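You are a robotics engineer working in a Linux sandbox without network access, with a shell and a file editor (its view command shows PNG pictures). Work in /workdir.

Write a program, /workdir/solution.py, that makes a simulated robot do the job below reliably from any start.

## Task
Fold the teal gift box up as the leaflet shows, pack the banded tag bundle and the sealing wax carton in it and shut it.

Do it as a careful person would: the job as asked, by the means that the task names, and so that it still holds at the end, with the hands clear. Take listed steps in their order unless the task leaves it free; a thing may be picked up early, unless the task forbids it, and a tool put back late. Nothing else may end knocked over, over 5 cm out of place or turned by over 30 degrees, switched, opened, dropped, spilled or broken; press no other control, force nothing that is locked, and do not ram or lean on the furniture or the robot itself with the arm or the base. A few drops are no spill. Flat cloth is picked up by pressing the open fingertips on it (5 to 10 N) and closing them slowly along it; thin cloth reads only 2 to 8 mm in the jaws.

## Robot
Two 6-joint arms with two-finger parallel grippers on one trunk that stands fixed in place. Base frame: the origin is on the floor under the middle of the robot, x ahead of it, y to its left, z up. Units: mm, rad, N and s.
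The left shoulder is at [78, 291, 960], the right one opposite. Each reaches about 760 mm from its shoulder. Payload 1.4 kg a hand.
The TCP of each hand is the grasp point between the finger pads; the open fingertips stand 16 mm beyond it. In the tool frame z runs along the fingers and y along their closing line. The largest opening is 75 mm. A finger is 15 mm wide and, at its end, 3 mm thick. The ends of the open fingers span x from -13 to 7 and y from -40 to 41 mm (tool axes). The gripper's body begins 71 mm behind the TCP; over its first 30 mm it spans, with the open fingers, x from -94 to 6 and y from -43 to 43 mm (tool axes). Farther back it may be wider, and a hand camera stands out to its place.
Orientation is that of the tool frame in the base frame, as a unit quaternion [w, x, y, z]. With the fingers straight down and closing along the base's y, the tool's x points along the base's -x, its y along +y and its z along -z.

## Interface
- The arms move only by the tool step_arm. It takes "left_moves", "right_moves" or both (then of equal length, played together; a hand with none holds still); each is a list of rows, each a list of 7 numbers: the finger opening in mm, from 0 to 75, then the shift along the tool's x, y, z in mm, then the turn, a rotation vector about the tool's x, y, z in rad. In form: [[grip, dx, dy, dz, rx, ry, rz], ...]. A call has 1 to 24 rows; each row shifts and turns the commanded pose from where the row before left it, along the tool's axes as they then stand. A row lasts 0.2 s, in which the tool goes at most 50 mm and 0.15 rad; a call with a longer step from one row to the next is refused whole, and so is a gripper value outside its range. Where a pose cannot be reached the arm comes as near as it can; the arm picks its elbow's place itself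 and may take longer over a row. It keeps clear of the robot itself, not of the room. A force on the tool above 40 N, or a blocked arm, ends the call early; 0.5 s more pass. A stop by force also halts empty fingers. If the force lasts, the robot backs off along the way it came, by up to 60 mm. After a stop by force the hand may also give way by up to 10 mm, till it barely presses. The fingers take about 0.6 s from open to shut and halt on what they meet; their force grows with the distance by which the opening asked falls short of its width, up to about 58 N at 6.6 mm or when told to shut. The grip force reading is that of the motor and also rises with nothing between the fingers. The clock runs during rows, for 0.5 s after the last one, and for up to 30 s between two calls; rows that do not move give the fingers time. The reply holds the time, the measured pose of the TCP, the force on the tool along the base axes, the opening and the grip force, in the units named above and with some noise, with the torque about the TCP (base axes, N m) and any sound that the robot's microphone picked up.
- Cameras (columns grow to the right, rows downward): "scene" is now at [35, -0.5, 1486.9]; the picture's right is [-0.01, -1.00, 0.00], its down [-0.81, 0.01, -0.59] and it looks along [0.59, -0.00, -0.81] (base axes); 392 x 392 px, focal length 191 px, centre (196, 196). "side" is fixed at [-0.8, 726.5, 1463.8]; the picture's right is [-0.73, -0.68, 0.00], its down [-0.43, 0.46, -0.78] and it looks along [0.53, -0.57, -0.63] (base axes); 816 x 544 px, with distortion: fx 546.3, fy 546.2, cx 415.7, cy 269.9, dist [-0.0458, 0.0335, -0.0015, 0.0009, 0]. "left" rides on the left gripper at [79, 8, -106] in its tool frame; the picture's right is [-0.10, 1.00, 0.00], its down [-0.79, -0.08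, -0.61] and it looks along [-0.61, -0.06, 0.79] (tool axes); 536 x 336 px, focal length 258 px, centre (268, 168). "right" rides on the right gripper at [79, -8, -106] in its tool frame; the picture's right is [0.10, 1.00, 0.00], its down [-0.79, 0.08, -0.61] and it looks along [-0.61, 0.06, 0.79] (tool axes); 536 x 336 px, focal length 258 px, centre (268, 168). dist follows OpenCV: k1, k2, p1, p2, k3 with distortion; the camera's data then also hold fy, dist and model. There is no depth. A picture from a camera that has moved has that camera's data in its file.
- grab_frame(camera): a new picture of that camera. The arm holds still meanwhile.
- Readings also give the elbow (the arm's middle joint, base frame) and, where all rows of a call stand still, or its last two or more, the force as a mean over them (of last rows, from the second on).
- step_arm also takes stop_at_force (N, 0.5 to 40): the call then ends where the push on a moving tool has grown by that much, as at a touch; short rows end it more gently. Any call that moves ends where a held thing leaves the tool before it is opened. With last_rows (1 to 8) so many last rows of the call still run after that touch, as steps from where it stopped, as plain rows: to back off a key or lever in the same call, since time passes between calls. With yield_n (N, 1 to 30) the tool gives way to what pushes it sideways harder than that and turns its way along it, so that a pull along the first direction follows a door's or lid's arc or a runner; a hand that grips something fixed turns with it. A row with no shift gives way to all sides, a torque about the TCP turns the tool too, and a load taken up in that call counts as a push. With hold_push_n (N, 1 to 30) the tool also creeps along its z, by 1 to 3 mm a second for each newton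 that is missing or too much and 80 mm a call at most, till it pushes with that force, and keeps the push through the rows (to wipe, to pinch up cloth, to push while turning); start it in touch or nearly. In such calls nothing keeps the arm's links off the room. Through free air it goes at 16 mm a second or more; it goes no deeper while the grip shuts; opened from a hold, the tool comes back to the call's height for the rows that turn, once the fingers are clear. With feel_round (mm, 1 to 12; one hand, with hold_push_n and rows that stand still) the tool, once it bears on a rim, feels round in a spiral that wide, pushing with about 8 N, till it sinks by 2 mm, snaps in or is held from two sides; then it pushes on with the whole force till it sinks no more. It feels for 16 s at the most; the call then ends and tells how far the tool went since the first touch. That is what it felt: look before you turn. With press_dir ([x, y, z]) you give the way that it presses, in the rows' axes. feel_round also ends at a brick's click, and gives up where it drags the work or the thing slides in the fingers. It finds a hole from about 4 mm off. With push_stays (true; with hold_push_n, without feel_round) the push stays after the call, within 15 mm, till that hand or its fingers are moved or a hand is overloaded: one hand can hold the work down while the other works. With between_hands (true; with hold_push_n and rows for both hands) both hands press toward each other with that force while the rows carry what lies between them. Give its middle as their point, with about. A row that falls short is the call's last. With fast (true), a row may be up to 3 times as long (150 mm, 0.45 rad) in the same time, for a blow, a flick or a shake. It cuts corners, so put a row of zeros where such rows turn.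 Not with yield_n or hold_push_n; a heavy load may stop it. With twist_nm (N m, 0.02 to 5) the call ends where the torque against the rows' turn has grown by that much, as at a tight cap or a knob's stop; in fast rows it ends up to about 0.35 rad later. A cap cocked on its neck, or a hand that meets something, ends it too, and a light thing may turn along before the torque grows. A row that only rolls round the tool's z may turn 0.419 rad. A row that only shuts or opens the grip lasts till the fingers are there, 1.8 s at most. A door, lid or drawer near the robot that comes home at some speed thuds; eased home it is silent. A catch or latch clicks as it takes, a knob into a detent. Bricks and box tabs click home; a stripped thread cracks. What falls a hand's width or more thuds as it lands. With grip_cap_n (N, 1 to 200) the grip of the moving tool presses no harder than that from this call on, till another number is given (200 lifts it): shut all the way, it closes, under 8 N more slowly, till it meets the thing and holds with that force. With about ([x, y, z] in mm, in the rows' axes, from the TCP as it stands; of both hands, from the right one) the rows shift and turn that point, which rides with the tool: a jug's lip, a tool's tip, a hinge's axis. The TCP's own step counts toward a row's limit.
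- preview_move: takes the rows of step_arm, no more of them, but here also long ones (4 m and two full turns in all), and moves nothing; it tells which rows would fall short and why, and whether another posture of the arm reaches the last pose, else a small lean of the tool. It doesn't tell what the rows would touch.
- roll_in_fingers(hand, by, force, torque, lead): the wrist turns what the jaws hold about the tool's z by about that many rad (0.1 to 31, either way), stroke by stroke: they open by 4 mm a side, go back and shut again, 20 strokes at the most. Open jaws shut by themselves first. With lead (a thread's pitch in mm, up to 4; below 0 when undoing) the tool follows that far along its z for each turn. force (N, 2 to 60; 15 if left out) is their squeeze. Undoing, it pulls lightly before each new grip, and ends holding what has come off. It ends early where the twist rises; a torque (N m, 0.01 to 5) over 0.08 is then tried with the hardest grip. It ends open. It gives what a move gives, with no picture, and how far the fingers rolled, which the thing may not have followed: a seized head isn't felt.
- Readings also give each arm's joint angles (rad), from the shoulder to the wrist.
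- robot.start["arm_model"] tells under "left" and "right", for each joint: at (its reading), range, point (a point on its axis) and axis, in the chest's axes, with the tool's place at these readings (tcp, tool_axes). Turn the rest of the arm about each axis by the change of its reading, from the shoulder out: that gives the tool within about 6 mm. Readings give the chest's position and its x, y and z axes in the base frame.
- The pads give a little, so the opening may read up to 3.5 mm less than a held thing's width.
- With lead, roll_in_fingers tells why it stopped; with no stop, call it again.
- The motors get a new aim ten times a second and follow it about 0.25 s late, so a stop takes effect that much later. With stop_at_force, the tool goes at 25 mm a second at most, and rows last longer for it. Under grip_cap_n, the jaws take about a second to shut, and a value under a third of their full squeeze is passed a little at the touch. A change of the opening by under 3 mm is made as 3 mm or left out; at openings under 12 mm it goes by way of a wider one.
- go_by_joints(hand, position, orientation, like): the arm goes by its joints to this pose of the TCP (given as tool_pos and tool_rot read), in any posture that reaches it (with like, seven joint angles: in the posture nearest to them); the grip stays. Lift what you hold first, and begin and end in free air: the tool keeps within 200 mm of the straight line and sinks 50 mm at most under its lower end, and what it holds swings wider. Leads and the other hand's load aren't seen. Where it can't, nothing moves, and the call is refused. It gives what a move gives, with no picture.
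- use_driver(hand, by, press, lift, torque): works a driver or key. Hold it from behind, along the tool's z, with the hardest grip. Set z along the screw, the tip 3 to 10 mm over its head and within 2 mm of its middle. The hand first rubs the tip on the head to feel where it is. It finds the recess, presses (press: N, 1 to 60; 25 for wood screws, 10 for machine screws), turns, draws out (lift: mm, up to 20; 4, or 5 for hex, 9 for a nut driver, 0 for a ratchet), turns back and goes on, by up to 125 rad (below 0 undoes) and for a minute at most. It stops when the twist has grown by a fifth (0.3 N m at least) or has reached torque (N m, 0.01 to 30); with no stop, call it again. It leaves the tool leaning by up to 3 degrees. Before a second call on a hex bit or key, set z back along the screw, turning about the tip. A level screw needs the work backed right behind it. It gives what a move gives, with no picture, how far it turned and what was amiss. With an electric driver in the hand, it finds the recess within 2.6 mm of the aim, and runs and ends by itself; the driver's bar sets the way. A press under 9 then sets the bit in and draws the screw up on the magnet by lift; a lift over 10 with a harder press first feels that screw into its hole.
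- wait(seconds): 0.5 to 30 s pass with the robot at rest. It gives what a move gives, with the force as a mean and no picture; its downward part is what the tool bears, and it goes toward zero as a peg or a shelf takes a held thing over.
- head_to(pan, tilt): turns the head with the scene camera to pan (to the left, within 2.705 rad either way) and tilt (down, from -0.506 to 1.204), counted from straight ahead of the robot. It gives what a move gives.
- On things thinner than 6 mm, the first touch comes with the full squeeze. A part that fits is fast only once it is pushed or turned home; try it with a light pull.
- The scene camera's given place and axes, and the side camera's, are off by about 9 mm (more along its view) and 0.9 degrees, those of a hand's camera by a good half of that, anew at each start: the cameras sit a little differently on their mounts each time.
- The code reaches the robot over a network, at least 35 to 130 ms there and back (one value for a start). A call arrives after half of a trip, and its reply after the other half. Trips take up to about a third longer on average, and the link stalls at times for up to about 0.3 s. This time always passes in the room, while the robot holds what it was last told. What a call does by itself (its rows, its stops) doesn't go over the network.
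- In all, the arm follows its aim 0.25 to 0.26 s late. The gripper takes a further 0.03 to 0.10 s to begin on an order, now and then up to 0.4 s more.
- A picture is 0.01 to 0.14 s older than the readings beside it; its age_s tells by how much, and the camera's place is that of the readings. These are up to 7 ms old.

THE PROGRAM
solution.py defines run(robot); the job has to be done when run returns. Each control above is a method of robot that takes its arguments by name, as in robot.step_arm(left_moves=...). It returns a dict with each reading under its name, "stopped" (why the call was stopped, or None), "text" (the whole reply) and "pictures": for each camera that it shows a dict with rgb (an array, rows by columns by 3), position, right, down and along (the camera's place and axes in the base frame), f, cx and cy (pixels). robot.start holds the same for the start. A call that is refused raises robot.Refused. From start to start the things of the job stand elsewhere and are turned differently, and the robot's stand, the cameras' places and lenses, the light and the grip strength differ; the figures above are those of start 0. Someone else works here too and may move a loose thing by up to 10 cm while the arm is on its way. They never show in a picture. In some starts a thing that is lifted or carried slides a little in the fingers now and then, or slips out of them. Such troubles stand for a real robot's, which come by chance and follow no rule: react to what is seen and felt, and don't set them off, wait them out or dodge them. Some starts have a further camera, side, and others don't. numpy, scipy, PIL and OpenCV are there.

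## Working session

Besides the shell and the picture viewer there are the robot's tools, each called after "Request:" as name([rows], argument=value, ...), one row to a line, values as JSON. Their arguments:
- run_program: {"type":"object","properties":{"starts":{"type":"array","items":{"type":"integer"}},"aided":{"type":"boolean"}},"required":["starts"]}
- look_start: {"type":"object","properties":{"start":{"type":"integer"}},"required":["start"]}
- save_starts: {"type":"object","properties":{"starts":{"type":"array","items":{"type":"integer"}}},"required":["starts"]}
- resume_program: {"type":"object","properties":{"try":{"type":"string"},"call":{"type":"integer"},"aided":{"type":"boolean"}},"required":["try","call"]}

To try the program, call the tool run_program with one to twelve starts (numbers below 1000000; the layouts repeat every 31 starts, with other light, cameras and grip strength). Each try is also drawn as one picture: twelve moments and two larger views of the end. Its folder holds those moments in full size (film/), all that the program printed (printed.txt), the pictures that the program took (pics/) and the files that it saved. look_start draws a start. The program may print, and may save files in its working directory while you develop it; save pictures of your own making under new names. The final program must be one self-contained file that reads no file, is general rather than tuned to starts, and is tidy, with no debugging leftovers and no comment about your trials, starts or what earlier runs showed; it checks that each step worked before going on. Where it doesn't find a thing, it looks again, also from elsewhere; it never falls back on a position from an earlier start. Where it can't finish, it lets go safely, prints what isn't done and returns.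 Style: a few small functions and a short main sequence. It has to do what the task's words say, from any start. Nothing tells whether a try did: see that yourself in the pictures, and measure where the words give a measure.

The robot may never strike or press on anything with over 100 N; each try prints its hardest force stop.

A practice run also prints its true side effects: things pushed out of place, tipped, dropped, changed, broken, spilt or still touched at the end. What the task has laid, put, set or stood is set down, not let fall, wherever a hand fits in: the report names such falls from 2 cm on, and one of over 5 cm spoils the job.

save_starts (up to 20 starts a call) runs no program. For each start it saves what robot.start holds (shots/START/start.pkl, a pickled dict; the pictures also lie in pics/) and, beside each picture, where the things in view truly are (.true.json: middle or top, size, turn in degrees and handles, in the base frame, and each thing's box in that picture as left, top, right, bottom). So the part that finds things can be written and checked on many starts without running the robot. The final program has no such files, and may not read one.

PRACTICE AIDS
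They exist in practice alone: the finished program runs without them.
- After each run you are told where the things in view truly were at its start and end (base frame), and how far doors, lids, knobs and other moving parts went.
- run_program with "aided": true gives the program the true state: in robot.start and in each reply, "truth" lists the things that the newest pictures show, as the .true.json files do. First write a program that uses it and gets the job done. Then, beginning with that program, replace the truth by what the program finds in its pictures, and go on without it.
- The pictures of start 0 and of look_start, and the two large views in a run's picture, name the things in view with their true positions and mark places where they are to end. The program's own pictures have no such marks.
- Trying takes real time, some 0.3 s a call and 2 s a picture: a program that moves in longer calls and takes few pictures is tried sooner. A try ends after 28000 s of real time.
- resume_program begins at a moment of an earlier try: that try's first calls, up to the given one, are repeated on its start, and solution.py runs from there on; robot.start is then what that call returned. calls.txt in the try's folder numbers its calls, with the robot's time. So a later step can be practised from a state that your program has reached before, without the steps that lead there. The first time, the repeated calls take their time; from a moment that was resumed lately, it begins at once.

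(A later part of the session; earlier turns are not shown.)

```bash
cd /workdir; ls; ls src dev; wc -l src/* dev/*
```

```text
__pycache__
dev
pics
runs
shots
solution.py
src
start0
v
dev:
an3.py
an3b.py
an3c.py
an4.py
avg.py
b.sh
body.py
build.sh
devlib.py
devrig.py
e1.py
e10.py
e11.py
e2.py
e3.py
e4.py
e5.py
e6.py
e7.py
e8.py
e9.py
edge.py
fing.py
fit.py
kin.py
lay.py
model.py
mount.py
o.py
off.py
reach1.py
sheet.py
t1.py
vrig.py

src:
a_geo.py
b_box.py
c_see.py
d_move.py
  159 src/a_geo.py
   66 src/b_box.py
  204 src/c_see.py
  213 src/d_move.py
   15 dev/an3.py
   21 dev/an3b.py
   26 dev/an3c.py
   16 dev/an4.py
   36 dev/avg.py
    2 dev/b.sh
   17 dev/body.py
    2 dev/build.sh
   52 dev/devlib.py
   85 dev/devrig.py
   16 dev/e1.py
   15 dev/e10.py
   15 dev/e11.py
   25 dev/e2.py
   21 dev/e3.py
   25 dev/e4.py
   24 dev/e5.py
   25 dev/e6.py
   29 dev/e7.py
   37 dev/e8.py
   24 dev/e9.py
   17 dev/edge.py
   50 dev/fing.py
   63 dev/fit.py
   42 dev/kin.py
   18 dev/lay.py
   51 dev/model.py
   24 dev/mount.py
    3 dev/o.py
    4 dev/off.py
   19 dev/reach1.py
   13 dev/sheet.py
    9 dev/t1.py
   78 dev/vrig.py
 1561 total
```

```bash
cd /workdir; cat src/a_geo.py src/b_box.py
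```

```text
"""Fold the teal mailer box, pack the tag bundle and the wax carton in it, and shut it.

Lengths are in mm, angles in degrees unless they are joint angles or rotation vectors.
The box's frame lies on the table under the middle of its base: u (x) runs from the near
side to the far side, v (y) from the front wall to the lid, z up.
"""
from itertools import product

import cv2
import numpy as np
from numpy.linalg import inv, norm
from scipy.ndimage import map_coordinates

LEFT, RIGHT = 'left', 'right'
HANDS = (LEFT, RIGHT)
TABLE = 750.


class Trouble(Exception):
    """A step that could not be done."""


# ---------------------------------------------------------------- geometry

def vec(*a):
    return np.array(a, float)


def rot(v):
    return cv2.Rodrigues(np.array(v, float))[0]


def rotvec(R):
    return cv2.Rodrigues(np.ascontiguousarray(R))[0].ravel()


def sin(a):
    return np.sin(np.radians(a))


def cos(a):
    return np.cos(np.radians(a))


def pose(p=(0, 0, 0), R=None):
    T = np.eye(4)
    T[:3, 3] = p
    if R is not None:
        T[:3, :3] = R
    return T


def nudge(six):
    return pose(six[:3], rot(six[3:]))


def flat_pose(x, y, yaw, z=TABLE):
    return pose((x, y, z), rot((0, 0, np.radians(yaw))))


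def apply(T, points):
    return np.asarray(points, float) @ T[:3, :3].T + T[:3, 3]


def leaning(lean, toward):
    """The turn that swings downward fingers by `lean` toward the heading `toward`."""
    return rot(np.radians(lean) * vec(sin(toward), -cos(toward), 0))


def hand_axes(closing, lean=0, toward=0, pitch=0):
    """Fingers down with the tool's y along the heading `closing`, pitched about that line, then leant."""
    down = rot((0, 0, np.radians(closing - 90))) @ np.diag([-1., 1, -1])
    return leaning(lean, toward) @ down @ rot((0, np.radians(pitch), 0))


# ---------------------------------------------------------------- the arms

TIP = 16.
LOW = vec(-2.583, -1.536, .035, -1.536, .035, -2.059)
HIGH = vec(3.019, 2.059, 3.054, 1.536, 3.107, 2.059)
SIDE = {LEFT: 1, RIGHT: -1}
SHOULDER = {h: vec(60, 300 * SIDE[h], 960) for h in HANDS}
LINKS = np.array([(20, 0, 0), (0, 0, 264), (-60, 0, 245), (0, 0, 73.9), (0, 0, 0), (44, 0, 166.4)])


def chain(hand, q):
    """The place and axis of each joint, and the tool's pose."""
    axes = np.array([(0, 0, -SIDE[hand]), (0, 1, 0), (0, 1, 0), (0, 1, 0), (-SIDE[hand], 0, 0), (0, 0, -SIDE[hand])], float)
    p, R, places, lines = SHOULDER[hand], np.eye(3), [], []
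    for angle, axis, link in zip(q - vec(0, 0, 0, 0, np.pi / 2, 0), axes, LINKS):
        places.append(p)
        lines.append(R @ axis)
        R = R @ rot(angle * axis)
        p = p + R @ link
    return np.array(places), np.array(lines), pose(p, R)


def forward(hand, q):
    return chain(hand, q)[2]


def backward(hand, T):
    """The joint angles for a pose of the tool."""
    w = apply(T, -LINKS[5]) - SHOULDER[hand]
    heading = np.arctan2(w[1], w[0])
    M = rot((0, 0, -heading)) @ T[:3, :3]
    pitch = np.arctan2(M[0, 2], M[2, 2]) % (2 * np.pi)
    x, z = np.hypot(w[0], w[1]) - 20 - 73.9 * np.sin(pitch), w[2] - 73.9 * np.cos(pitch)
    upper, fore = 264, np.hypot(60, 245)
    bend = np.arccos(np.clip((x * x + z * z - upper ** 2 - fore ** 2) / (2 * upper * fore), -1, 1))
    shoulder = np.arctan2(x, z) - np.arctan2(fore * np.sin(bend), upper + fore * np.cos(bend))
    elbow = bend + np.arctan2(60, 245)
    return vec(-SIDE[hand] * heading, shoulder, elbow, pitch - shoulder - elbow,
               np.pi / 2 + SIDE[hand] * np.arcsin(np.clip(M[1, 2], -1, 1)), -SIDE[hand] * np.arctan2(M[1, 0], M[1, 1]))


def joint_room(q):
    """How far (rad) the joints are from their stops and the arm from being stretched out."""
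    return min((q - LOW).min(), (HIGH - q).min(), (q[2] - .5) / 2)


def joint_torques(hand, q, point, force):
    """The torques (N m) with which a point of the tool pushes with that force."""
    places, lines, T = chain(hand, q)
    return np.cross(lines, apply(T, point) - places) @ force / 1000


def weight_torques(hand, q):
    """Roughly what the arm's weight asks of its three pitch joints (N m)."""
    places, lines, T = chain(hand, q)
    masses = [(1.2, (places[1] + places[2]) / 2), (1., (places[2] + places[3]) / 2), (.5, places[4]), (.7, apply(T, (-44, 0, -71)))]
    return vec(*[-sum(m * np.cross(lines[j], p - places[j])[2] for m, p in masses[j - 1:]) * .00981 for j in (1, 2, 3)])


def hand_balls(opening):
    """Balls (x, y, z, radius) in the tool's frame that fill the hand and its camera."""
    balls = [(x, y, -86, 17) for x in (-79, -56, -33, -10) for y in (-28, 0, 28)]
    balls += [(-44, 0, z, 33) for z in (-115, -140, -166)] + [(x, 0, -115, 9) for x in range(0, 80, 15)] + [(88, 0, -117, 22)]
    for z, rear, thick in ((14, -7, 3), (8, -12, 4), (0, -18, 5), (-10, -25, 7), (-22, -33, 10), (-35, -42, 16), (-48, -52, 20), (-62, -60, 20)):
        r = thick / 2 + .5
        for x, side in product(np.linspace(rear + r, 7.5 - r, max(2, int((7 - rear) / max(thick, 6)) + 1)), (-1, 1)):
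            balls.append((x, side * (opening + thick) / 2, z, r))
    return np.array(balls, float)


def arm_balls(hand, q, opening):
    """Balls in the base frame that fill the whole arm."""
    places, lines, T = chain(hand, q)
    balls = hand_balls(opening)
    balls[:, :3] = apply(T, balls[:, :3])
    along = (places[3] - places[2]) / norm(places[3] - places[2])
    elbow = places[2] + 36 * along + 50 * np.cross(along, lines[2])
    links = [(*(a + (b - a) * t), 37) for a, b in ((places[1], places[2]), (elbow, places[3])) for t in np.linspace(0, 1, 7)]
    motor = places[4] + 40 * np.cross(places[4] - places[3], lines[3]) / 73.9
    return np.vstack([balls, links, (*places[3], 42), (*motor, 36)])


def gap(a, b):
    return (norm(a[:, None, :3] - b[None, :, :3], axis=2) - a[:, None, 3] - b[None, :, 3]).min()


# ---------------------------------------------------------------- the blank

HALF = 1.4          # half the card's thickness
SET = .53           # the share of a fold that a crease keeps


def mirrored(outline):
    return [(-u, v) for u, v in outline][::-1]


def make_panels():
    """For each panel: its parent, a point of its crease, the crease's direction and its outline, all lying flat."""
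    def both(half):
        return half + mirrored(half)
    panels = {'base': (None, None, None, both([(94, -86.6), (94, 86.6)])),
              'front': ('base', (0, -86.6), (-1, 0), both([(95, -137.6), (95, -86.6)])),
              'top': ('front', (0, -137.6), (-1, 0), both([(91.5, -144.3), (91.5, -137.6)])),
              'inner': ('top', (0, -144.3), (-1, 0), both([(88, -192), (91, -144.3)])),
              'back': ('base', (0, 86.6), (1, 0), both([(94, 86.6), (94, 137.6)])),
              'lid': ('back', (0, 137.6), (1, 0), both([(89.6, 137.6), (89.6, 300.6)])),
              'flap': ('lid', (0, 300.6), (1, 0), both([(85, 300.6), (73, 343)]))}
    ear = [(98, 83.3), (143.3, 83.3), (143.3, 121), (133.5, 141.3), (98, 141.3)]
    wing = [(89.6, 144), (101, 148), (113, 159), (124, 175), (132.5, 192), (132.5, 277), (89.6, 294)]
    for side, s, put in (('far', 1, list), ('near', -1, mirrored)):
        panels[side] = ('base', (94 * s, 0), (0, -s), put([(94, -83.3), (145.2, -83.3), (145.2, 83.3), (94, 83.3)]))
        panels[side + ' front ear'] = (side, (0, -83.3), (-1, 0), put([(u, -v) for u, v in ear][::-1]))
        panels[side + ' back ear'] = (side, (0, 83.3), (1, 0), put(ear))
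        panels[side + ' wing'] = ('lid', (89.6 * s, 0), (0, -s), put(wing))
        panels[side + ' tab'] = ('inner', (0, -192), (-1, 0), put([(35, -195), (66, -195), (67.5, -192), (33.5, -192)]))
    return panels


PANELS = make_panels()
CREASES = [name for name in PANELS if name != 'base' and 'tab' not in name]


def panel_frames(angles):
    """For each panel the pose that takes its flat outline (at z = 0) to its place in the box's frame."""
    frames = {'base': pose((0, 0, HALF))}
    for name, (parent, point, axis, _) in PANELS.items():
        if parent:
            R, p = rot(np.radians(angles.get(name, 0)) * vec(*axis, 0)), vec(*point, 0)
            frames[name] = frames[parent] @ pose(p - R @ p, R)
    return frames


def lineage(name):
    return [] if name == 'base' else [name] + lineage(PANELS[name][0])


def rim_samples(outline, step=5):
    """Points (u, v) along an outline, each with the outline's direction there."""
    corners, samples = np.array(outline, float), []
    for a, b in zip(corners, np.roll(corners, -1, 0)):
        n = int(round(norm(b - a) / step))
        samples += [(*(a + (b - a) * (i + .5) / n), *((b - a) / norm(b - a))) for i in range(n)]
    return np.array(samples)


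RIMS = {name: rim_samples(panel[3]) for name, panel in PANELS.items()}


def raised(points, z=0.):
    return np.c_[np.asarray(points, float)[:, :2], np.full(len(points), z)]
```

```bash
cd /workdir; cat src/c_see.py src/d_move.py
```

```text
# ---------------------------------------------------------------- seeing

def camera_pose(picture):
    return pose(picture['position'], rot(rotvec(np.array([picture['right'], picture['down'], picture['along']]).T)))


def project(picture, points):
    """Pixels of points that are given in the camera's frame."""
    return points[..., :2] / np.maximum(points[..., 2:], 5) * picture['f'] + [picture['cx'] - .5, picture['cy'] - .5]


def along_normals(image, pixels, normals, steps, outside):
    at = pixels[:, None] + steps[None, :, None] * normals[:, None]
    return map_coordinates(image, [at[..., 1], at[..., 0]], order=1, cval=outside)


def rim_in_picture(picture, points, directions):
    """Pixels of rim points, the rim's normals there, and how a shift of a point moves it along its normal."""
    pixels = project(picture, points)
    run = project(picture, points + directions) - pixels
    normals = np.c_[-run[:, 1], run[:, 0]] / (norm(run, axis=1)[:, None] + 1e-9)
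    depth = np.maximum(points[:, 2:], 5)
    return pixels, normals, np.c_[normals, -(normals * points[:, :2]).sum(1)[:, None] / depth] * picture['f'] / depth


def robust_step(J, offsets, prior, pull, scale):
    """One Gauss-Newton step that heeds outliers little; gives the step and its information matrix."""
    step = np.zeros(J.shape[1])
    for _ in range(4):
        weights = 1 / (1 + ((offsets - J @ step) / scale) ** 2) / (2 * scale) ** 2
        information = J.T @ (J * weights[:, None]) + prior
        step = np.linalg.solve(information, J.T @ (weights * offsets) - pull)
    return step, information


FINGER = np.array([(7.4, 56.8, -42.5), (7.4, 51.9, -30.5), (7.4, 46.7, -18.5), (7.4, 43.4, -6.5), (7.4, 41.6, 5.5), (7.4, 40, 13.5),
                   (7.4, 37.5, 13.5), (-3.5, 37.5, 13.5), (-11.2, 37.5, 5.5), (-20.4, 37.5, -6.5), (-28, 37.5, -18.5),
                   (-35.9, 37.5, -30.5), (-44.5, 37.5, -42.5)])


def find_mount(picture, hand):
    """Where a hand's camera truly sits on the tool, from the outline of the open fingers in its picture."""
    s = SIDE[hand]
    T = inv(pose((79.3, 7.3 * s, -106.2), rot(rotvec(np.array([[-.098 * s, -.788, -.608], [.995, -.077 * s, -.06 * s], [0, -.611, .792]])))))
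    points, directions = [], []
    for side in (-1, 1):
        for a, b in zip(FINGER[:-1] * (1, side, 1), FINGER[1:] * (1, side, 1)):
            n = max(2, int(norm(b - a) / 2.5))
            points += [a + (b - a) * (i + .5) / n for i in range(n)]
            directions += [(b - a) * side / norm(b - a)] * n
    green = cv2.GaussianBlur(picture['rgb'][..., 1].astype(np.float32), (0, 0), .7)
    prior, total = np.diag(vec(5, 5, 5, .008, .008, .008) ** -2), np.zeros(6)
    for reach in (24, 20, 14, 10, 7, 5, 3, 3):
        X = apply(T, points)
        pixels, normals, G = rim_in_picture(picture, X, directions @ T[:3, :3].T)
        steps = np.arange(-reach - 1, reach + 1.1, .25)
        shade = along_normals(green, pixels, normals, steps, np.nan)
        rise = np.nan_to_num(shade[:, 8:] - shade[:, :-8])
        contrast = rise / (np.nan_to_num(shade[:, :-8]) + 30)
        rise *= abs(np.arange(rise.shape[1]) - contrast.argmax(1)[:, None]) <= 8
        weights = np.maximum(rise - .5 * rise.max(1)[:, None], 0) + 1e-9
        offsets, ok = weights @ steps[4:-4] / weights.sum(1), contrast.max(1) > .2
        step, _ = robust_step(np.c_[G, np.cross(X, G)][ok], offsets[ok], prior, prior @ total, max(reach / 4, .6))
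        total += step
        T = nudge(step) @ T
    return inv(T)


def tealness(rgb):
    r, g, b = cv2.split(cv2.GaussianBlur(rgb.astype(np.float32), (0, 0), .6))
    return (np.minimum(g, 1.15 * b) - r) / (g + 25)


def silhouette(picture, T, angles, hidden):
    """The box's outer rim as a camera sees it (T: box to camera): points, directions and panel names."""
    height, width = hidden.shape
    body, points, directions, names = np.zeros_like(hidden), [], [], []
    for name, frame in panel_frames(angles).items():
        M, rim = T @ frame, RIMS[name]
        face = np.sign(-M[:3, 3] @ M[:3, 2])
        for z in (-HALF, HALF):
            X = apply(M, raised(np.r_[PANELS[name][3], rim[:, :2]], z))
            if (X[:, 2] > 15).sum() > 2:
                cv2.fillConvexPoly(body, cv2.convexHull(np.round(project(picture, X[X[:, 2] > 15]) * 16).astype(np.int32)), 1, 8, 4)
        points.append(apply(M, raised(rim, face * HALF)))
        directions.append(face * rim[:, 2:] @ M[:3, :2].T)
        names += [name] * len(rim)
    points, directions = np.vstack(points), np.vstack(directions)
    pixels, normals, _ = rim_in_picture(picture, points, directions)
    ok = (points[:, 2] > 20) & (pixels > 2).all(1) & (pixels < (width - 3, height - 3)).all(1)
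    for px, mm in ((1.5, 3), (2.5, 6)):
        beyond = pixels + normals * (px + mm * picture['f'] / np.maximum(points[:, 2:], 20))
        column, row = np.clip(np.round(beyond), 0, (width - 1, height - 1)).astype(int).T
        ok &= (body[row, column] == 0) & (hidden[row, column] == 0)
    return points[ok], directions[ok], np.array(names)[ok]


def teal_ends(picture, pixels, normals, reach):
    """How far along each normal the teal ends against a bright ground; nan where it does not."""
    if 'teal' not in picture:
        picture.update(teal=tealness(picture['rgb']), light=picture['rgb'].max(2).astype(np.float32))
    steps = np.arange(-reach - 4, reach + 4.1, .5)
    teal = along_normals(picture['teal'], pixels, normals, steps, np.nan)
    light = along_normals(picture['light'], pixels, normals, steps, 0)
    within, level, a, b = teal[:, 2:-13], .4 * teal[:, 2:-13], teal[:, 7:-8], teal[:, 8:-7]
    hit = (within > .15) & (a >= level) & (b < level) & (teal[:, 15:] < .02) & (light[:, 15:] > .75 * light[:, 2:-13])
    offsets = np.where(hit, steps[7:-8] + .5 * (a - level) / np.where(hit, a - b, 1), np.inf)
    offsets = offsets[np.arange(len(offsets)), abs(offsets).argmin(1)]
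    return np.where(np.isfinite(offsets), offsets, np.nan)


class Belief:
    """A Kalman filter over the errors of both arms and of the scene camera, the box's place and its creases' angles."""
    ARM = {LEFT: 0, RIGHT: 21}
    SCENE, PLACE, ANGLE = 42, 48, 51

    def __init__(self, mounts):
        arm = [.035] * 6 + [.003, .003, .008] + [2] * 3 + [.015] * 3 + [3] * 3 + [.008] * 3
        spread = vec(*arm, *arm, 7, 7, 12, .015, .015, .015, 100, 100, 30, *[.3] * len(CREASES))
        self.x, self.P, self.mounts = np.zeros(len(spread)), np.diag(spread ** 2), mounts

    def errors(self, hand, x=None):
        """An arm's joint offsets, sag, tool error and base error."""
        e = (self.x if x is None else x)[self.ARM[hand]:]
        return e[:6], e[6:9], nudge(e[9:15]), pose(SHOULDER[hand]) @ nudge(e[15:21]) @ pose(-SHOULDER[hand])

    def tool(self, hand, q, x=None):
        """Where the tool truly is at these joint readings."""
        offsets, sag, tool, base = self.errors(hand, x)
        return base @ forward(hand, q + offsets + np.r_[0, sag * weight_torques(hand, q), 0, 0]) @ tool

    def joints(self, hand, T):
        """The joint readings at which the tool truly has that pose."""
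        offsets, sag, tool, base = self.errors(hand)
        q = backward(hand, inv(base) @ T @ inv(tool)) - offsets
        return q - np.r_[0, sag * weight_torques(hand, q), 0, 0]

    def camera(self, picture, x=None):
        x = self.x if x is None else x
        if picture['name'] == 'scene':
            return camera_pose(picture) @ nudge(x[self.SCENE:self.PLACE])
        return self.tool(picture['name'], picture['joints'], x) @ self.mounts[picture['name']]

    def box(self, x=None):
        return flat_pose(*(self.x if x is None else x)[self.PLACE:self.ANGLE])

    def angles(self, x=None):
        return dict(zip(CREASES, (self.x if x is None else x)[self.ANGLE:]))

    def assume(self, index, value, spread):
        self.P[index, :] = self.P[:, index] = 0
        self.x[index], self.P[index, index] = value, spread ** 2

    def expect(self, name, angle, spread):
        self.assume(self.ANGLE + CREASES.index(name), angle, spread)

    def unsettle(self, shift, turn):
        """The box may have moved by about so much."""
        place = np.arange(self.PLACE, self.ANGLE)
        self.P[place, place] += vec(shift, shift, turn) ** 2

    def view(self, picture, x):
        """The box's pose in the camera's frame; x ends with a small jitter of this one picture."""
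        ahead = pose((0, 0, 145))
        return ahead @ nudge(x[-6:]) @ inv(ahead) @ inv(self.camera(picture, x)) @ self.box(x)

    def slopes(self, picture, x, X, G, names):
        """How each entry of x moves the rim points X along their normals."""
        T, J = self.view(picture, x), np.zeros((len(X), len(x)))
        first, count = (self.SCENE, 6) if picture['name'] == 'scene' else (self.ARM[picture['name']], 21)
        twist = np.c_[G, np.cross(X, G)]
        for i in (*range(first, first + count), *range(self.PLACE, self.ANGLE), *range(len(x) - 6, len(x))):
            D = self.view(picture, x + 1e-4 * (np.arange(len(x)) == i)) @ inv(T)
            J[:, i] = twist @ vec(*D[:3, 3], D[2, 1], D[0, 2], D[1, 0]) / 1e-4
        frames = panel_frames(self.angles(x))
        for i, name in enumerate(CREASES):
            M, (_, point, axis, _) = T @ frames[name], PANELS[name]
            carried = np.isin(names, [other for other in PANELS if name in lineage(other)])
            J[:, self.ANGLE + i] = np.radians(np.cross(M[:3, :2] @ axis, X - apply(M, (*point, 0))) * G).sum(1) * carried
        return J

    def fit(self, picture, hidden):
        """Fits the box's rim to a picture. Gives the new state, its covariance, and the counts of rim points met and in view."""
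        n = len(self.x)
        start = np.r_[self.x, np.zeros(6)]
        spread = np.diag(np.r_[np.zeros(n), vec(.4, .4, .4, .002, .002, .002) ** 2])
        spread[:n, :n] = self.P
        x, prior, reach = start, inv(spread), None
        for _ in range(14):
            X, directions, names = silhouette(picture, self.view(picture, x), self.angles(x), hidden)
            if len(X) < 10:
                return self.x, self.P, 0, len(X)
            pixels, normals, G = rim_in_picture(picture, X, directions)
            J = self.slopes(picture, x, X, G, names)
            reach = max(reach * .7, 3) if reach else np.clip(3 * np.percentile(np.sqrt((J @ spread * J).sum(1)), 90), 9, 60)
            offsets = teal_ends(picture, pixels, normals, int(reach))
            ok = np.isfinite(offsets)
            step, information = robust_step(J[ok], offsets[ok], prior, prior @ (x - start), max(reach / 4, .7))
            x = x + step
            if reach == 3 and abs(J @ step).max() < .5:
                break
        return x[:n], inv(information)[:n, :n], int((abs(offsets - J @ step)[ok] < 1.2).sum()), len(X)


# ---------------------------------------------------------------- moving

STICTION = vec(4, 10, 8, 6, 6, 5) / 1000        # rad by which each joint trails its aim
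STIFFNESS = vec(80, 80, 80, 10, 10, 10)         # N m per rad
FINGERTIPS = (0, 0, TIP)


class Aim:
    """A point of the tool at a place, with the tool's axes, its opening and the force it pushes with; `pace` is in mm a row."""

    def __init__(self, place, axes, opening=None, point=FINGERTIPS, push=(0, 0, 0), pace=40):
        self.place, self.axes, self.opening = vec(*place), axes, opening
        self.point, self.push, self.pace = vec(*point), vec(*push), pace

    def tool(self):
        return pose(self.place - self.axes @ self.point, self.axes)

    def but(self, **changes):
        return Aim(**{**vars(self), **changes})

    def shifted(self, *by):
        return self.but(place=self.place + by)

    def seen_from(self, frame):
        return self.but(place=apply(frame, self.place), axes=frame[:3, :3] @ self.axes, push=frame[:3, :3] @ self.push)


class Arm:
    """Turns wanted joint angles into rows, allowing for the joints' friction and give."""

    def __init__(self, hand):
        self.hand, self.slack, self.bias = hand, np.zeros(6), np.zeros(6)

    def read(self, reply):
        w, *axis = vec(*reply[self.hand + '_tool_rot'])
        turn = 2 * np.arctan2(norm(axis), w) * vec(*axis) / max(norm(axis), 1e-9)
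        self.measured = pose(reply[self.hand + '_tool_pos'], rot(turn))
        self.q, self.width = backward(self.hand, self.measured), reply[self.hand + '_gripper_width']

    def start_afresh(self):
        self.wanted, self.command, self.push = self.q, self.measured, np.zeros(3)

    def command_for(self, q, point, push):
        self.slack = np.clip(self.slack + (q - self.wanted) / .002, -1, 1)
        self.wanted, self.push = q, push
        return forward(self.hand, q + STICTION * self.slack + self.bias + joint_torques(self.hand, q, point, push) / STIFFNESS)

    def rows_needed(self, command, speed):
        D = inv(self.command) @ command
        return int(max(norm(D[:3, 3]) / 49, norm(rotvec(D[:3, :3])) / .148) / speed) + 1

    def rows_to(self, command, count):
        rows = []
        for left in range(count, 0, -1):
            D = inv(self.command) @ command
            row = np.r_[np.round(D[:3, 3] / left, 1), np.round(rotvec(D[:3, :3]) / left, 3)]
            self.command = self.command @ nudge(row)
            rows.append([float(self.opening), *map(float, row)])
        return rows


class Rig:
    """The robot, with what is known of it and of the box."""

    def __init__(self, robot):
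        self.robot, self.arms = robot, {h: Arm(h) for h in HANDS}
        pictures = robot.start['pictures']
        self.take(robot.start)
        for arm in self.arms.values():
            arm.start_afresh()
            arm.opening = 75
        self.given_mounts = {h: inv(self.arms[h].measured) @ camera_pose(pictures[h]) for h in HANDS}
        self.belief = Belief({h: find_mount(pictures[h], h) for h in HANDS})

    def take(self, reply):
        self.reply = reply
        for arm in self.arms.values():
            arm.read(reply)

    def tool(self, hand):
        return self.belief.tool(hand, self.arms[hand].q)

    def aimed(self, hand):
        return self.belief.tool(hand, self.arms[hand].wanted)

    def play(self, path, speed=1, **options):
        """Runs a list of {hand: (joints, opening, point, push)}; tells whether every row was done."""
        rows = {h: [] for h in path[0]}
        for moment in path:
            commands = {}
            for h, (q, opening, point, push) in moment.items():
                self.arms[h].opening = opening
                commands[h] = self.arms[h].command_for(q, point, push)
            count = max(self.arms[h].rows_needed(commands[h], speed) for h in rows)
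            for h in rows:
                rows[h] += self.arms[h].rows_to(commands[h], count)
        if speed > 1:
            options['fast'] = True
        for i in range(0, len(next(iter(rows.values()))), 24):
            self.take(self.robot.step_arm(**{h + '_moves': r[i:i + 24] for h, r in rows.items()}, **options))
            short = [h for h in rows if self.reply['stopped'] or any(key.startswith(h + ' hand') for key in self.reply)]
            if short:
                for h in short if i + 24 >= len(rows[short[0]]) else rows:
                    self.arms[h].start_afresh()
                return False
        return True

    def go(self, ways, frame=None, **options):
        """Takes each hand straight through its list of aims, both in step. Aims are in the box's frame unless another is given."""
        frame = self.belief.box() if frame is None else frame
        now = {h: (self.aimed(h), self.arms[h].push, self.arms[h].opening) for h in ways}
        path = []
        for k in range(max(map(len, ways.values()))):
            legs, count = {}, 1
            for h, way in ways.items():
                aim, (T, push, opening) = way[min(k, len(way) - 1)].seen_from(frame), now[h]
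                start, turn = apply(T, aim.point), rotvec(aim.axes @ T[:3, :3].T)
                count = max(count, norm(aim.place - start) / aim.pace, norm(aim.tool()[:3, 3] - T[:3, 3]) / 40,
                            norm(turn) / .12, norm(aim.push - push) / 6)
                legs[h] = (aim, start, T[:3, :3], turn, push)
                now[h] = (aim.tool(), aim.push, opening if aim.opening is None else aim.opening)
            for t in np.linspace(0, 1, int(np.ceil(count - 1e-3)) + 1)[1:]:
                path.append({h: (self.belief.joints(h, aim.but(place=start + t * (aim.place - start), axes=rot(t * turn) @ R).tool()),
                                 now[h][2], aim.point, push + t * (aim.push - push))
                             for h, (aim, start, R, turn, push) in legs.items()})
        return self.play(path, **options)

    def settle(self, hand):
        """Learns from a rest in free air by how much the arm misses its aim."""
        arm = self.arms[hand]
        arm.bias = np.clip(arm.bias + .5 * (arm.wanted - arm.q), -.012, .012)

    def reachable_above(self, hand, T, height):
        """Joint angles with the fingertips above those of T, leant outward as far as the wrist needs."""
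        tips = apply(T, FINGERTIPS)
        tips[2] = max(tips[2], TABLE + height)
        out = tips - SHOULDER[hand]
        heading, best = np.degrees(np.arctan2(out[1], out[0])), None
        for lean in (*range(0, 61, 5), *range(-5, -31, -5)):
            q = self.belief.joints(hand, Aim(tips, leaning(lean, heading) @ T[:3, :3]).tool())
            if best is None or joint_room(q) > joint_room(best):
                best = q
            if joint_room(q) > .06:
                break
        return best

    def swing(self, goals, openings, speed=2):
        """Takes hands to joint angles, never lower than the line between both ends."""
        starts = {h: self.arms[h].wanted for h in goals}
        ends = {h: [apply(forward(h, q), FINGERTIPS) for q in (starts[h], goals[h])] for h in goals}
        count = max(max(abs(goals[h] - starts[h]).max() / .12, norm(ends[h][1] - ends[h][0]) / 40) for h in goals) / speed
        path = []
        for t in np.linspace(0, 1, int(count) + 2)[1:]:
            moment = {}
            for h in goals:
                q = starts[h] + t * (goals[h] - starts[h])
                T = forward(h, q)
                sunk = (1 - t) * ends[h][0][2] + t * ends[h][1][2] - apply(T, FINGERTIPS)[2]
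                higher = backward(h, pose((0, 0, sunk)) @ T)
                q = higher if sunk > 1 and joint_room(higher) > .02 else q
                moment[h] = (q, self.arms[h].opening if openings[h] is None else openings[h], FINGERTIPS, np.zeros(3))
            path.append(moment)
        return self.play(path + path[-1:], speed)

    def rise(self, hands, height):
        """Lifts those hands straight up whose fingertips are lower than that."""
        tools = {h: self.belief.tool(h, self.reachable_above(h, self.aimed(h), height))
                 for h in hands if apply(self.aimed(h), FINGERTIPS)[2] < TABLE + height - 3}
        if tools:
            self.go({h: [Aim(apply(T, FINGERTIPS), T[:3, :3])] for h, T in tools.items()}, pose())

    def travel(self, aims, height=85, frame=None):
        """Takes hands over the top of the box to rest above their aims."""
        frame = self.belief.box() if frame is None else frame
        self.rise(aims, height)
        goals = {h: self.reachable_above(h, frame @ aim.tool(), height) for h, aim in aims.items()}
        done = self.swing(goals, {h: aim.opening for h, aim in aims.items()})
        for h in aims if done else ():
            self.settle(h)
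        return done

    def park(self, *hands, height=150):
        self.travel({h: Aim((290, 470 * SIDE[h], TABLE + 190), hand_axes(90 + 35 * SIDE[h], 20, 35 * SIDE[h]), None) for h in hands}, height, pose())

    def picture(self, camera):
        picture = dict(self.robot.grab_frame(camera=camera)['pictures'][camera], name=camera)
        if camera in HANDS:
            picture['joints'] = backward(camera, camera_pose(picture) @ inv(self.given_mounts[camera]))
        picture['arms'] = {h: (arm.q, arm.width) for h, arm in self.arms.items()}
        return picture

    def arms_in(self, picture):
        """Which pixels of a picture the robot's own arms may cover."""
        hidden, to_camera = np.zeros(picture['rgb'].shape[:2], np.uint8), inv(self.belief.camera(picture))
        for h, (q, width) in picture['arms'].items():
            balls = arm_balls(h, q, width)
            balls[:, :3] = apply(to_camera @ self.belief.tool(h, q) @ inv(forward(h, q)), balls[:, :3])
            for ball in balls[balls[:, 2] > 50 + balls[:, 3]]:
                radius = (ball[3] + (1 if h == picture['name'] else 8)) * picture['f'] * norm(ball[:3]) / ball[2] ** 2
                cv2.circle(hidden, tuple(int(v) for v in project(picture, ball[:3])), int(radius) + 1, 1, -1)
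        return hidden

    def look(self, camera, picture=None):
        """Updates the belief from one picture; tells whether the box was seen as believed."""
        picture = picture or self.picture(camera)
        x, P, met, seen = self.belief.fit(picture, self.arms_in(picture))
        self.last_fit = (picture, met, seen)
        if met < max(12, .4 * seen):
            return False
        self.belief.x, self.belief.P = x, P
        return True
```

```bash
cd /workdir; cat dev/devrig.py dev/b.sh dev/o.py dev/sheet.py; cat dev/e8.py
```

```text
import os, pickle, time
def fmt(v,n=1): return '['+' '.join(f'{x:.{n}f}' for x in v)+']'
SHORT={'left side':'near','right side':'far','front wall':'front','wall top':'top','inner wall':'inner','back wall':'back','lid':'lid','lid flap':'flap',
 'left front ear':'near front ear','right front ear':'far front ear','left back ear':'near back ear','right back ear':'far back ear','left lid wing':'near wing','right lid wing':'far wing'}
ABB={n:(''.join(w[0] for w in n.split()) if ' ' in n else n) for n in CREASES}
def variant(): return int(os.getcwd().split('start')[-1].split('_')[0])//31
def draw(belief,c,k=1):
    im=cv2.resize(c['rgb'][...,::-1],None,fx=k,fy=k,interpolation=cv2.INTER_CUBIC); T=inv(belief.camera(c))@belief.box()
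    for n,F in panel_frames(belief.angles()).items():
        Q=apply(T@F,raised(PANELS[n][3]))
        for a,b in zip(Q,np.roll(Q,1,0)):
            if min(a[2],b[2])>10: cv2.line(im,*[tuple(int(v) for v in np.clip(((project(c,x)+.5)*k-.5)*16,-1e6,1e6)) for x in(a,b)],(0,0,255),1,cv2.LINE_AA,4)
    return im
class Spy:
    def __init__(s,robot): s.r=robot; s.n=0; s.truth={}; s.start=robot.start; s.Refused=robot.Refused; s.log=[]; s.note(robot.start); s.t=robot.start.get('time',0)
    def note(s,r):
        s.fresh=set()
        for t in r.get('truth') or []: n=t['name'].replace('teal gift box ',''); s.truth[SHORT.get(n,n)]=t; s.fresh.add(SHORT.get(n,n))
        s.t=r.get('time',getattr(s,'t',0))
    def __getattr__(s,name):
        def call(**kw):
            r=getattr(s.r,name)(**kw); s.n+=1; s.note(r)
            s.log.append((s.n,name,{k:v for k,v in r.items() if k not in('pictures','text')}))
            for k,v in r.items():
                if v and (k=='stopped' or ' hand' in k or 'sound' in k or 'hear' in k): print(f'   !{s.n} {k[:10]}: {str(v)[:110]}')
            return r
        return call
    def angles(s): return {n:t['now'] for n,t in s.truth.items() if 'now' in t}
    def place(s): t=s.truth['teal gift box']; return vec(*t['centre'][:2],t['yaw'])
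class Dev(Rig):
    AID=True
    def __init__(s,robot,state=None):
        robot=Spy(robot); s.shown={}
        if state:
            d=pickle.load(open(state,'rb')); s.robot=robot; robot.n=d.pop('n'); robot.truth={**d.pop('truth'),**robot.truth}
            arms=d.pop('arms'); b=d.pop('belief'); s.__dict__.update(d)
            s.arms={h:Arm(h) for h in HANDS}; s.belief=Belief(b['mounts']); s.belief.__dict__.update(b)
            for h in HANDS: s.arms[h].__dict__.update(arms[h])
        else: Rig.__init__(s,robot)
    def mark(s,name=''):
        d={k:v for k,v in vars(s).items() if k not in('robot','last_fit')}
        d.update(n=s.robot.n,truth=s.robot.truth,arms={h:vars(a) for h,a in s.arms.items()},belief=vars(s.belief))
        pickle.dump(d,open(f'state{s.robot.n}.pkl','wb')); print('MARK',s.robot.n,name)
    def aid(s):
        b=s.belief
        for n,a in s.robot.angles().items():
            if n in s.robot.fresh: b.expect(n,a,.3)
        if 'teal gift box' in s.robot.fresh:
            b.unsettle(20,10); H=np.eye(len(b.x))[b.PLACE:b.ANGLE]; K=b.P@H.T@inv(H@b.P@H.T+np.diag([.5,.5,.35])**2)
            b.x=b.x+K@(s.robot.place()-H@b.x); b.P=b.P-K@H@b.P
    def look(s,camera,picture=None):
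        picture=picture or s.picture(camera)
        if s.AID: s.aid()
        pickle.dump(dict(picture={k:v for k,v in picture.items() if k not in('teal','light')},belief=vars(s.belief),truth=s.robot.truth,fresh=s.robot.fresh),open(f'look{s.robot.n:03d}.pkl','wb'))
        before=apply(inv(s.belief.box())@s.tool(camera),FINGERTIPS) if camera in HANDS else s.belief.x[48:51].copy()
        ok=Rig.look(s,camera,picture)
        after=apply(inv(s.belief.box())@s.tool(camera),FINGERTIPS) if camera in HANDS else s.belief.x[48:51]
        if s.VERB or not ok: print(f'  {s.robot.n} look {camera[0]} {s.last_fit[1]}/{s.last_fit[2]} {"" if ok else "BAD"} d{fmt(after-before)}')
        cv2.imwrite(f'fit{s.robot.n:03d}.png',draw(s.belief,picture))
        return ok
    VERB=True
    def changes(s):
        out=[f'{ABB[n]}={a:.0f}' for n,a in s.robot.angles().items() if abs(a-s.shown.get(n,0))>1.5]
        s.shown.update({n:a for n,a in s.robot.angles().items() if abs(a-s.shown.get(n,0))>1.5})
        if 'teal gift box' in s.robot.truth and (abs(s.robot.place()-s.shown.get('box',0))>(2,2,1)).any(): s.shown['box']=s.robot.place(); out.append('box'+fmt(s.shown['box'],0))
        return ' '.join(out)
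    def go(s,ways,frame=None,tag=None,**kw):
        F=s.belief.box() if frame is None else frame
        r=Rig.go(s,ways,frame,**kw)
        if tag is not None:
            print(f'{s.robot.n} {s.robot.t:.0f}s {tag}',*[f"{h[0]} e{fmt(apply(inv(F)@s.tool(h),w[-1].point)-w[-1].place,0)} g{s.arms[h].width:.0f}" for h,w in ways.items()],s.changes())
        return r
    def play(s,path,speed=1,**kw):
        for h in path[0]:
            m=min(joint_room(p[h][0]) for p in path)
            if m<0.0: print('   UNREACHABLE',h,round(m,2),fmt(min((p[h][0] for p in path),key=joint_room),2))
        return Rig.play(s,path,speed,**kw)
    def say(s,*a): print(s.robot.n,f'{s.robot.t:.0f}s',*a,s.changes())
STATE=None
def run(robot):
    g=Dev(robot,STATE); t=time.time()
    try: main(g)
    finally: pickle.dump(g.robot.log,open('log.pkl','wb')); print('real',round(time.time()-t))
#!/bin/bash
cd /workdir; cat src/[a-y]_*.py dev/devrig.py "$@" > solution.py; python3 -m py_compile solution.py && echo built
import sys,json,glob
for _f in sorted(glob.glob('/workdir/src/[a-y]_*.py'))+['/workdir/dev/devrig.py']: exec(compile(open(_f).read(),_f,'exec'))
np.set_printoptions(linewidth=200,suppress=True,precision=2)
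#!/usr/bin/env python3
"""sheet.py out cols scale files..."""
import sys,cv2,numpy as np,os
out,cols,sc=sys.argv[1],int(sys.argv[2]),float(sys.argv[3])
ims=[]
for f in sys.argv[4:]:
    im=cv2.imread(f); k=sc*536/im.shape[1]
    im=cv2.resize(im,None,fx=k,fy=k,interpolation=cv2.INTER_CUBIC if k>1 else cv2.INTER_AREA)
    cv2.putText(im,os.path.basename(f)[:-4],(3,14),0,.5,(0,0,255),1); ims.append(im)
H=max(i.shape[0] for i in ims);W=max(i.shape[1] for i in ims)
ims=[np.pad(i,((0,H-i.shape[0]),(0,W-i.shape[1]),(0,0))) for i in ims]
while len(ims)%cols: ims.append(ims[0]*0)
cv2.imwrite('/workdir/v/'+out+'.png',np.vstack([np.hstack(ims[i:i+cols]) for i in range(0,len(ims),cols)]))
def run(robot):
    g=V(robot); t=time.time()
    try: main(g)
    finally: g.save(); print('real',time.time()-t)
def main(g):
    cap,P,top=[(12,20,45),(17,27,45),(12,20,25)][variant()]
    v=0; T=lambda phi: tool(-90,phi,0)
    g.go(W((115,v+20,100),T(0),75),free=True,tag=None)
    g.look(L)
    g.go(W((114,v,25),T(0),75),free=True,tag=None)
    g.look(L)
    for k in range(3):
        th=np.radians(g.ang()['far']); e=94+51.2*np.cos(th)+1.4*np.sin(th)
        if th>.8: break
        g.setB()
        g.go(W((e-33,v,8),T(-2),75),free=True,tag=None)
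        g.go(W((e-33,v,1),T(-2),75,F=(0,0,-7),step=5),tag=None)
        gr=68
        g.go([W((e-34,v,1),T(-2),gr,F=(0,0,-7))]*2,tag=None,grip_cap_n=200)
        inner=(0,-gr/2-3,TIP); u=e-gr-3
        g.go(W((u,v,2.5),T(-2),gr,inner,F=(0,0,-P)),tag=None)
        g.go([W((u,v,2.5),T(-2),0,inner,F=(0,0,-P))],grip_cap_n=cap)
        g.go([W((u,v,2.5),T(top),0,inner,F=(0,0,-P))],tag='lift')
        g.go([W((u,v,2.5),T(top),75,inner,F=(0,0,-P)),W((u,v,6),T(top),75,inner),W((u+3,v,8),T(0),75,inner)],tag='free',grip_cap_n=200)
        top=45
    g.mark(); g.setB()
    way=[W((90,v,8),T(0),60,(0,-30,TIP)),W((90,v,2.5),T(0),60,(0,-30,TIP),F=(0,0,-10))]
    g.go(way,tag=None)
    for gs in([50,44,38],[32,26,20],[14,8,0]):
        g.go([W((91,v,2.5),T(0),x,(0,-x/2,TIP),F=(0,0,-10)) for x in gs],tag='pinch',grip_cap_n=20)
    g.go(W((94,v,4),T(0),0,F=(0,0,-3)))
    for a in(0,15,30,45):
        g.go(W((94-3*np.sin(np.radians(a)),v,4),T(a),0,F=(0,0,-3)),tag=f'over{a}')
        g.go([W((94-3*np.sin(np.radians(a)),v,4),T(a),0),W((94,v,10),T(a/2),60)]+[W((94,v,10),T(0),60)]*2,tag='free')
        if a<45: g.go([W((94,v,4),T(0),60),W((94,v,4),T(0),0,F=(0,0,-3))],tag=None)
    g.pic(L)
    for t in(3,10): g.take(g.robot.wait(seconds=t)); print(g.ang()['far'])
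```

```bash
cd /workdir; ls v | head -80; ls runs; cat shots/6/*scene*.true.json | head -c 3000; ls shots/6
```

```text
a.png
avg.npy
b.png
blank.png
cal.pkl
lay0.png
lay1.png
layouts.pkl
leaf.png
scenes0.png
scenes1.png
003_start18
004_start18
005_start29
006_start29
007_start13
007_start22
007_start29
008_start29
009_start29
010_start29
010_start60
010_start91
011_start37
011_start6
011_start68
011_start99
012_start37
012_start6
012_start68
013_start37
014_start37
015_start37
016_start37
pics
start.pklcat: 'shots/6/*scene*.true.json': No such file or directory
```

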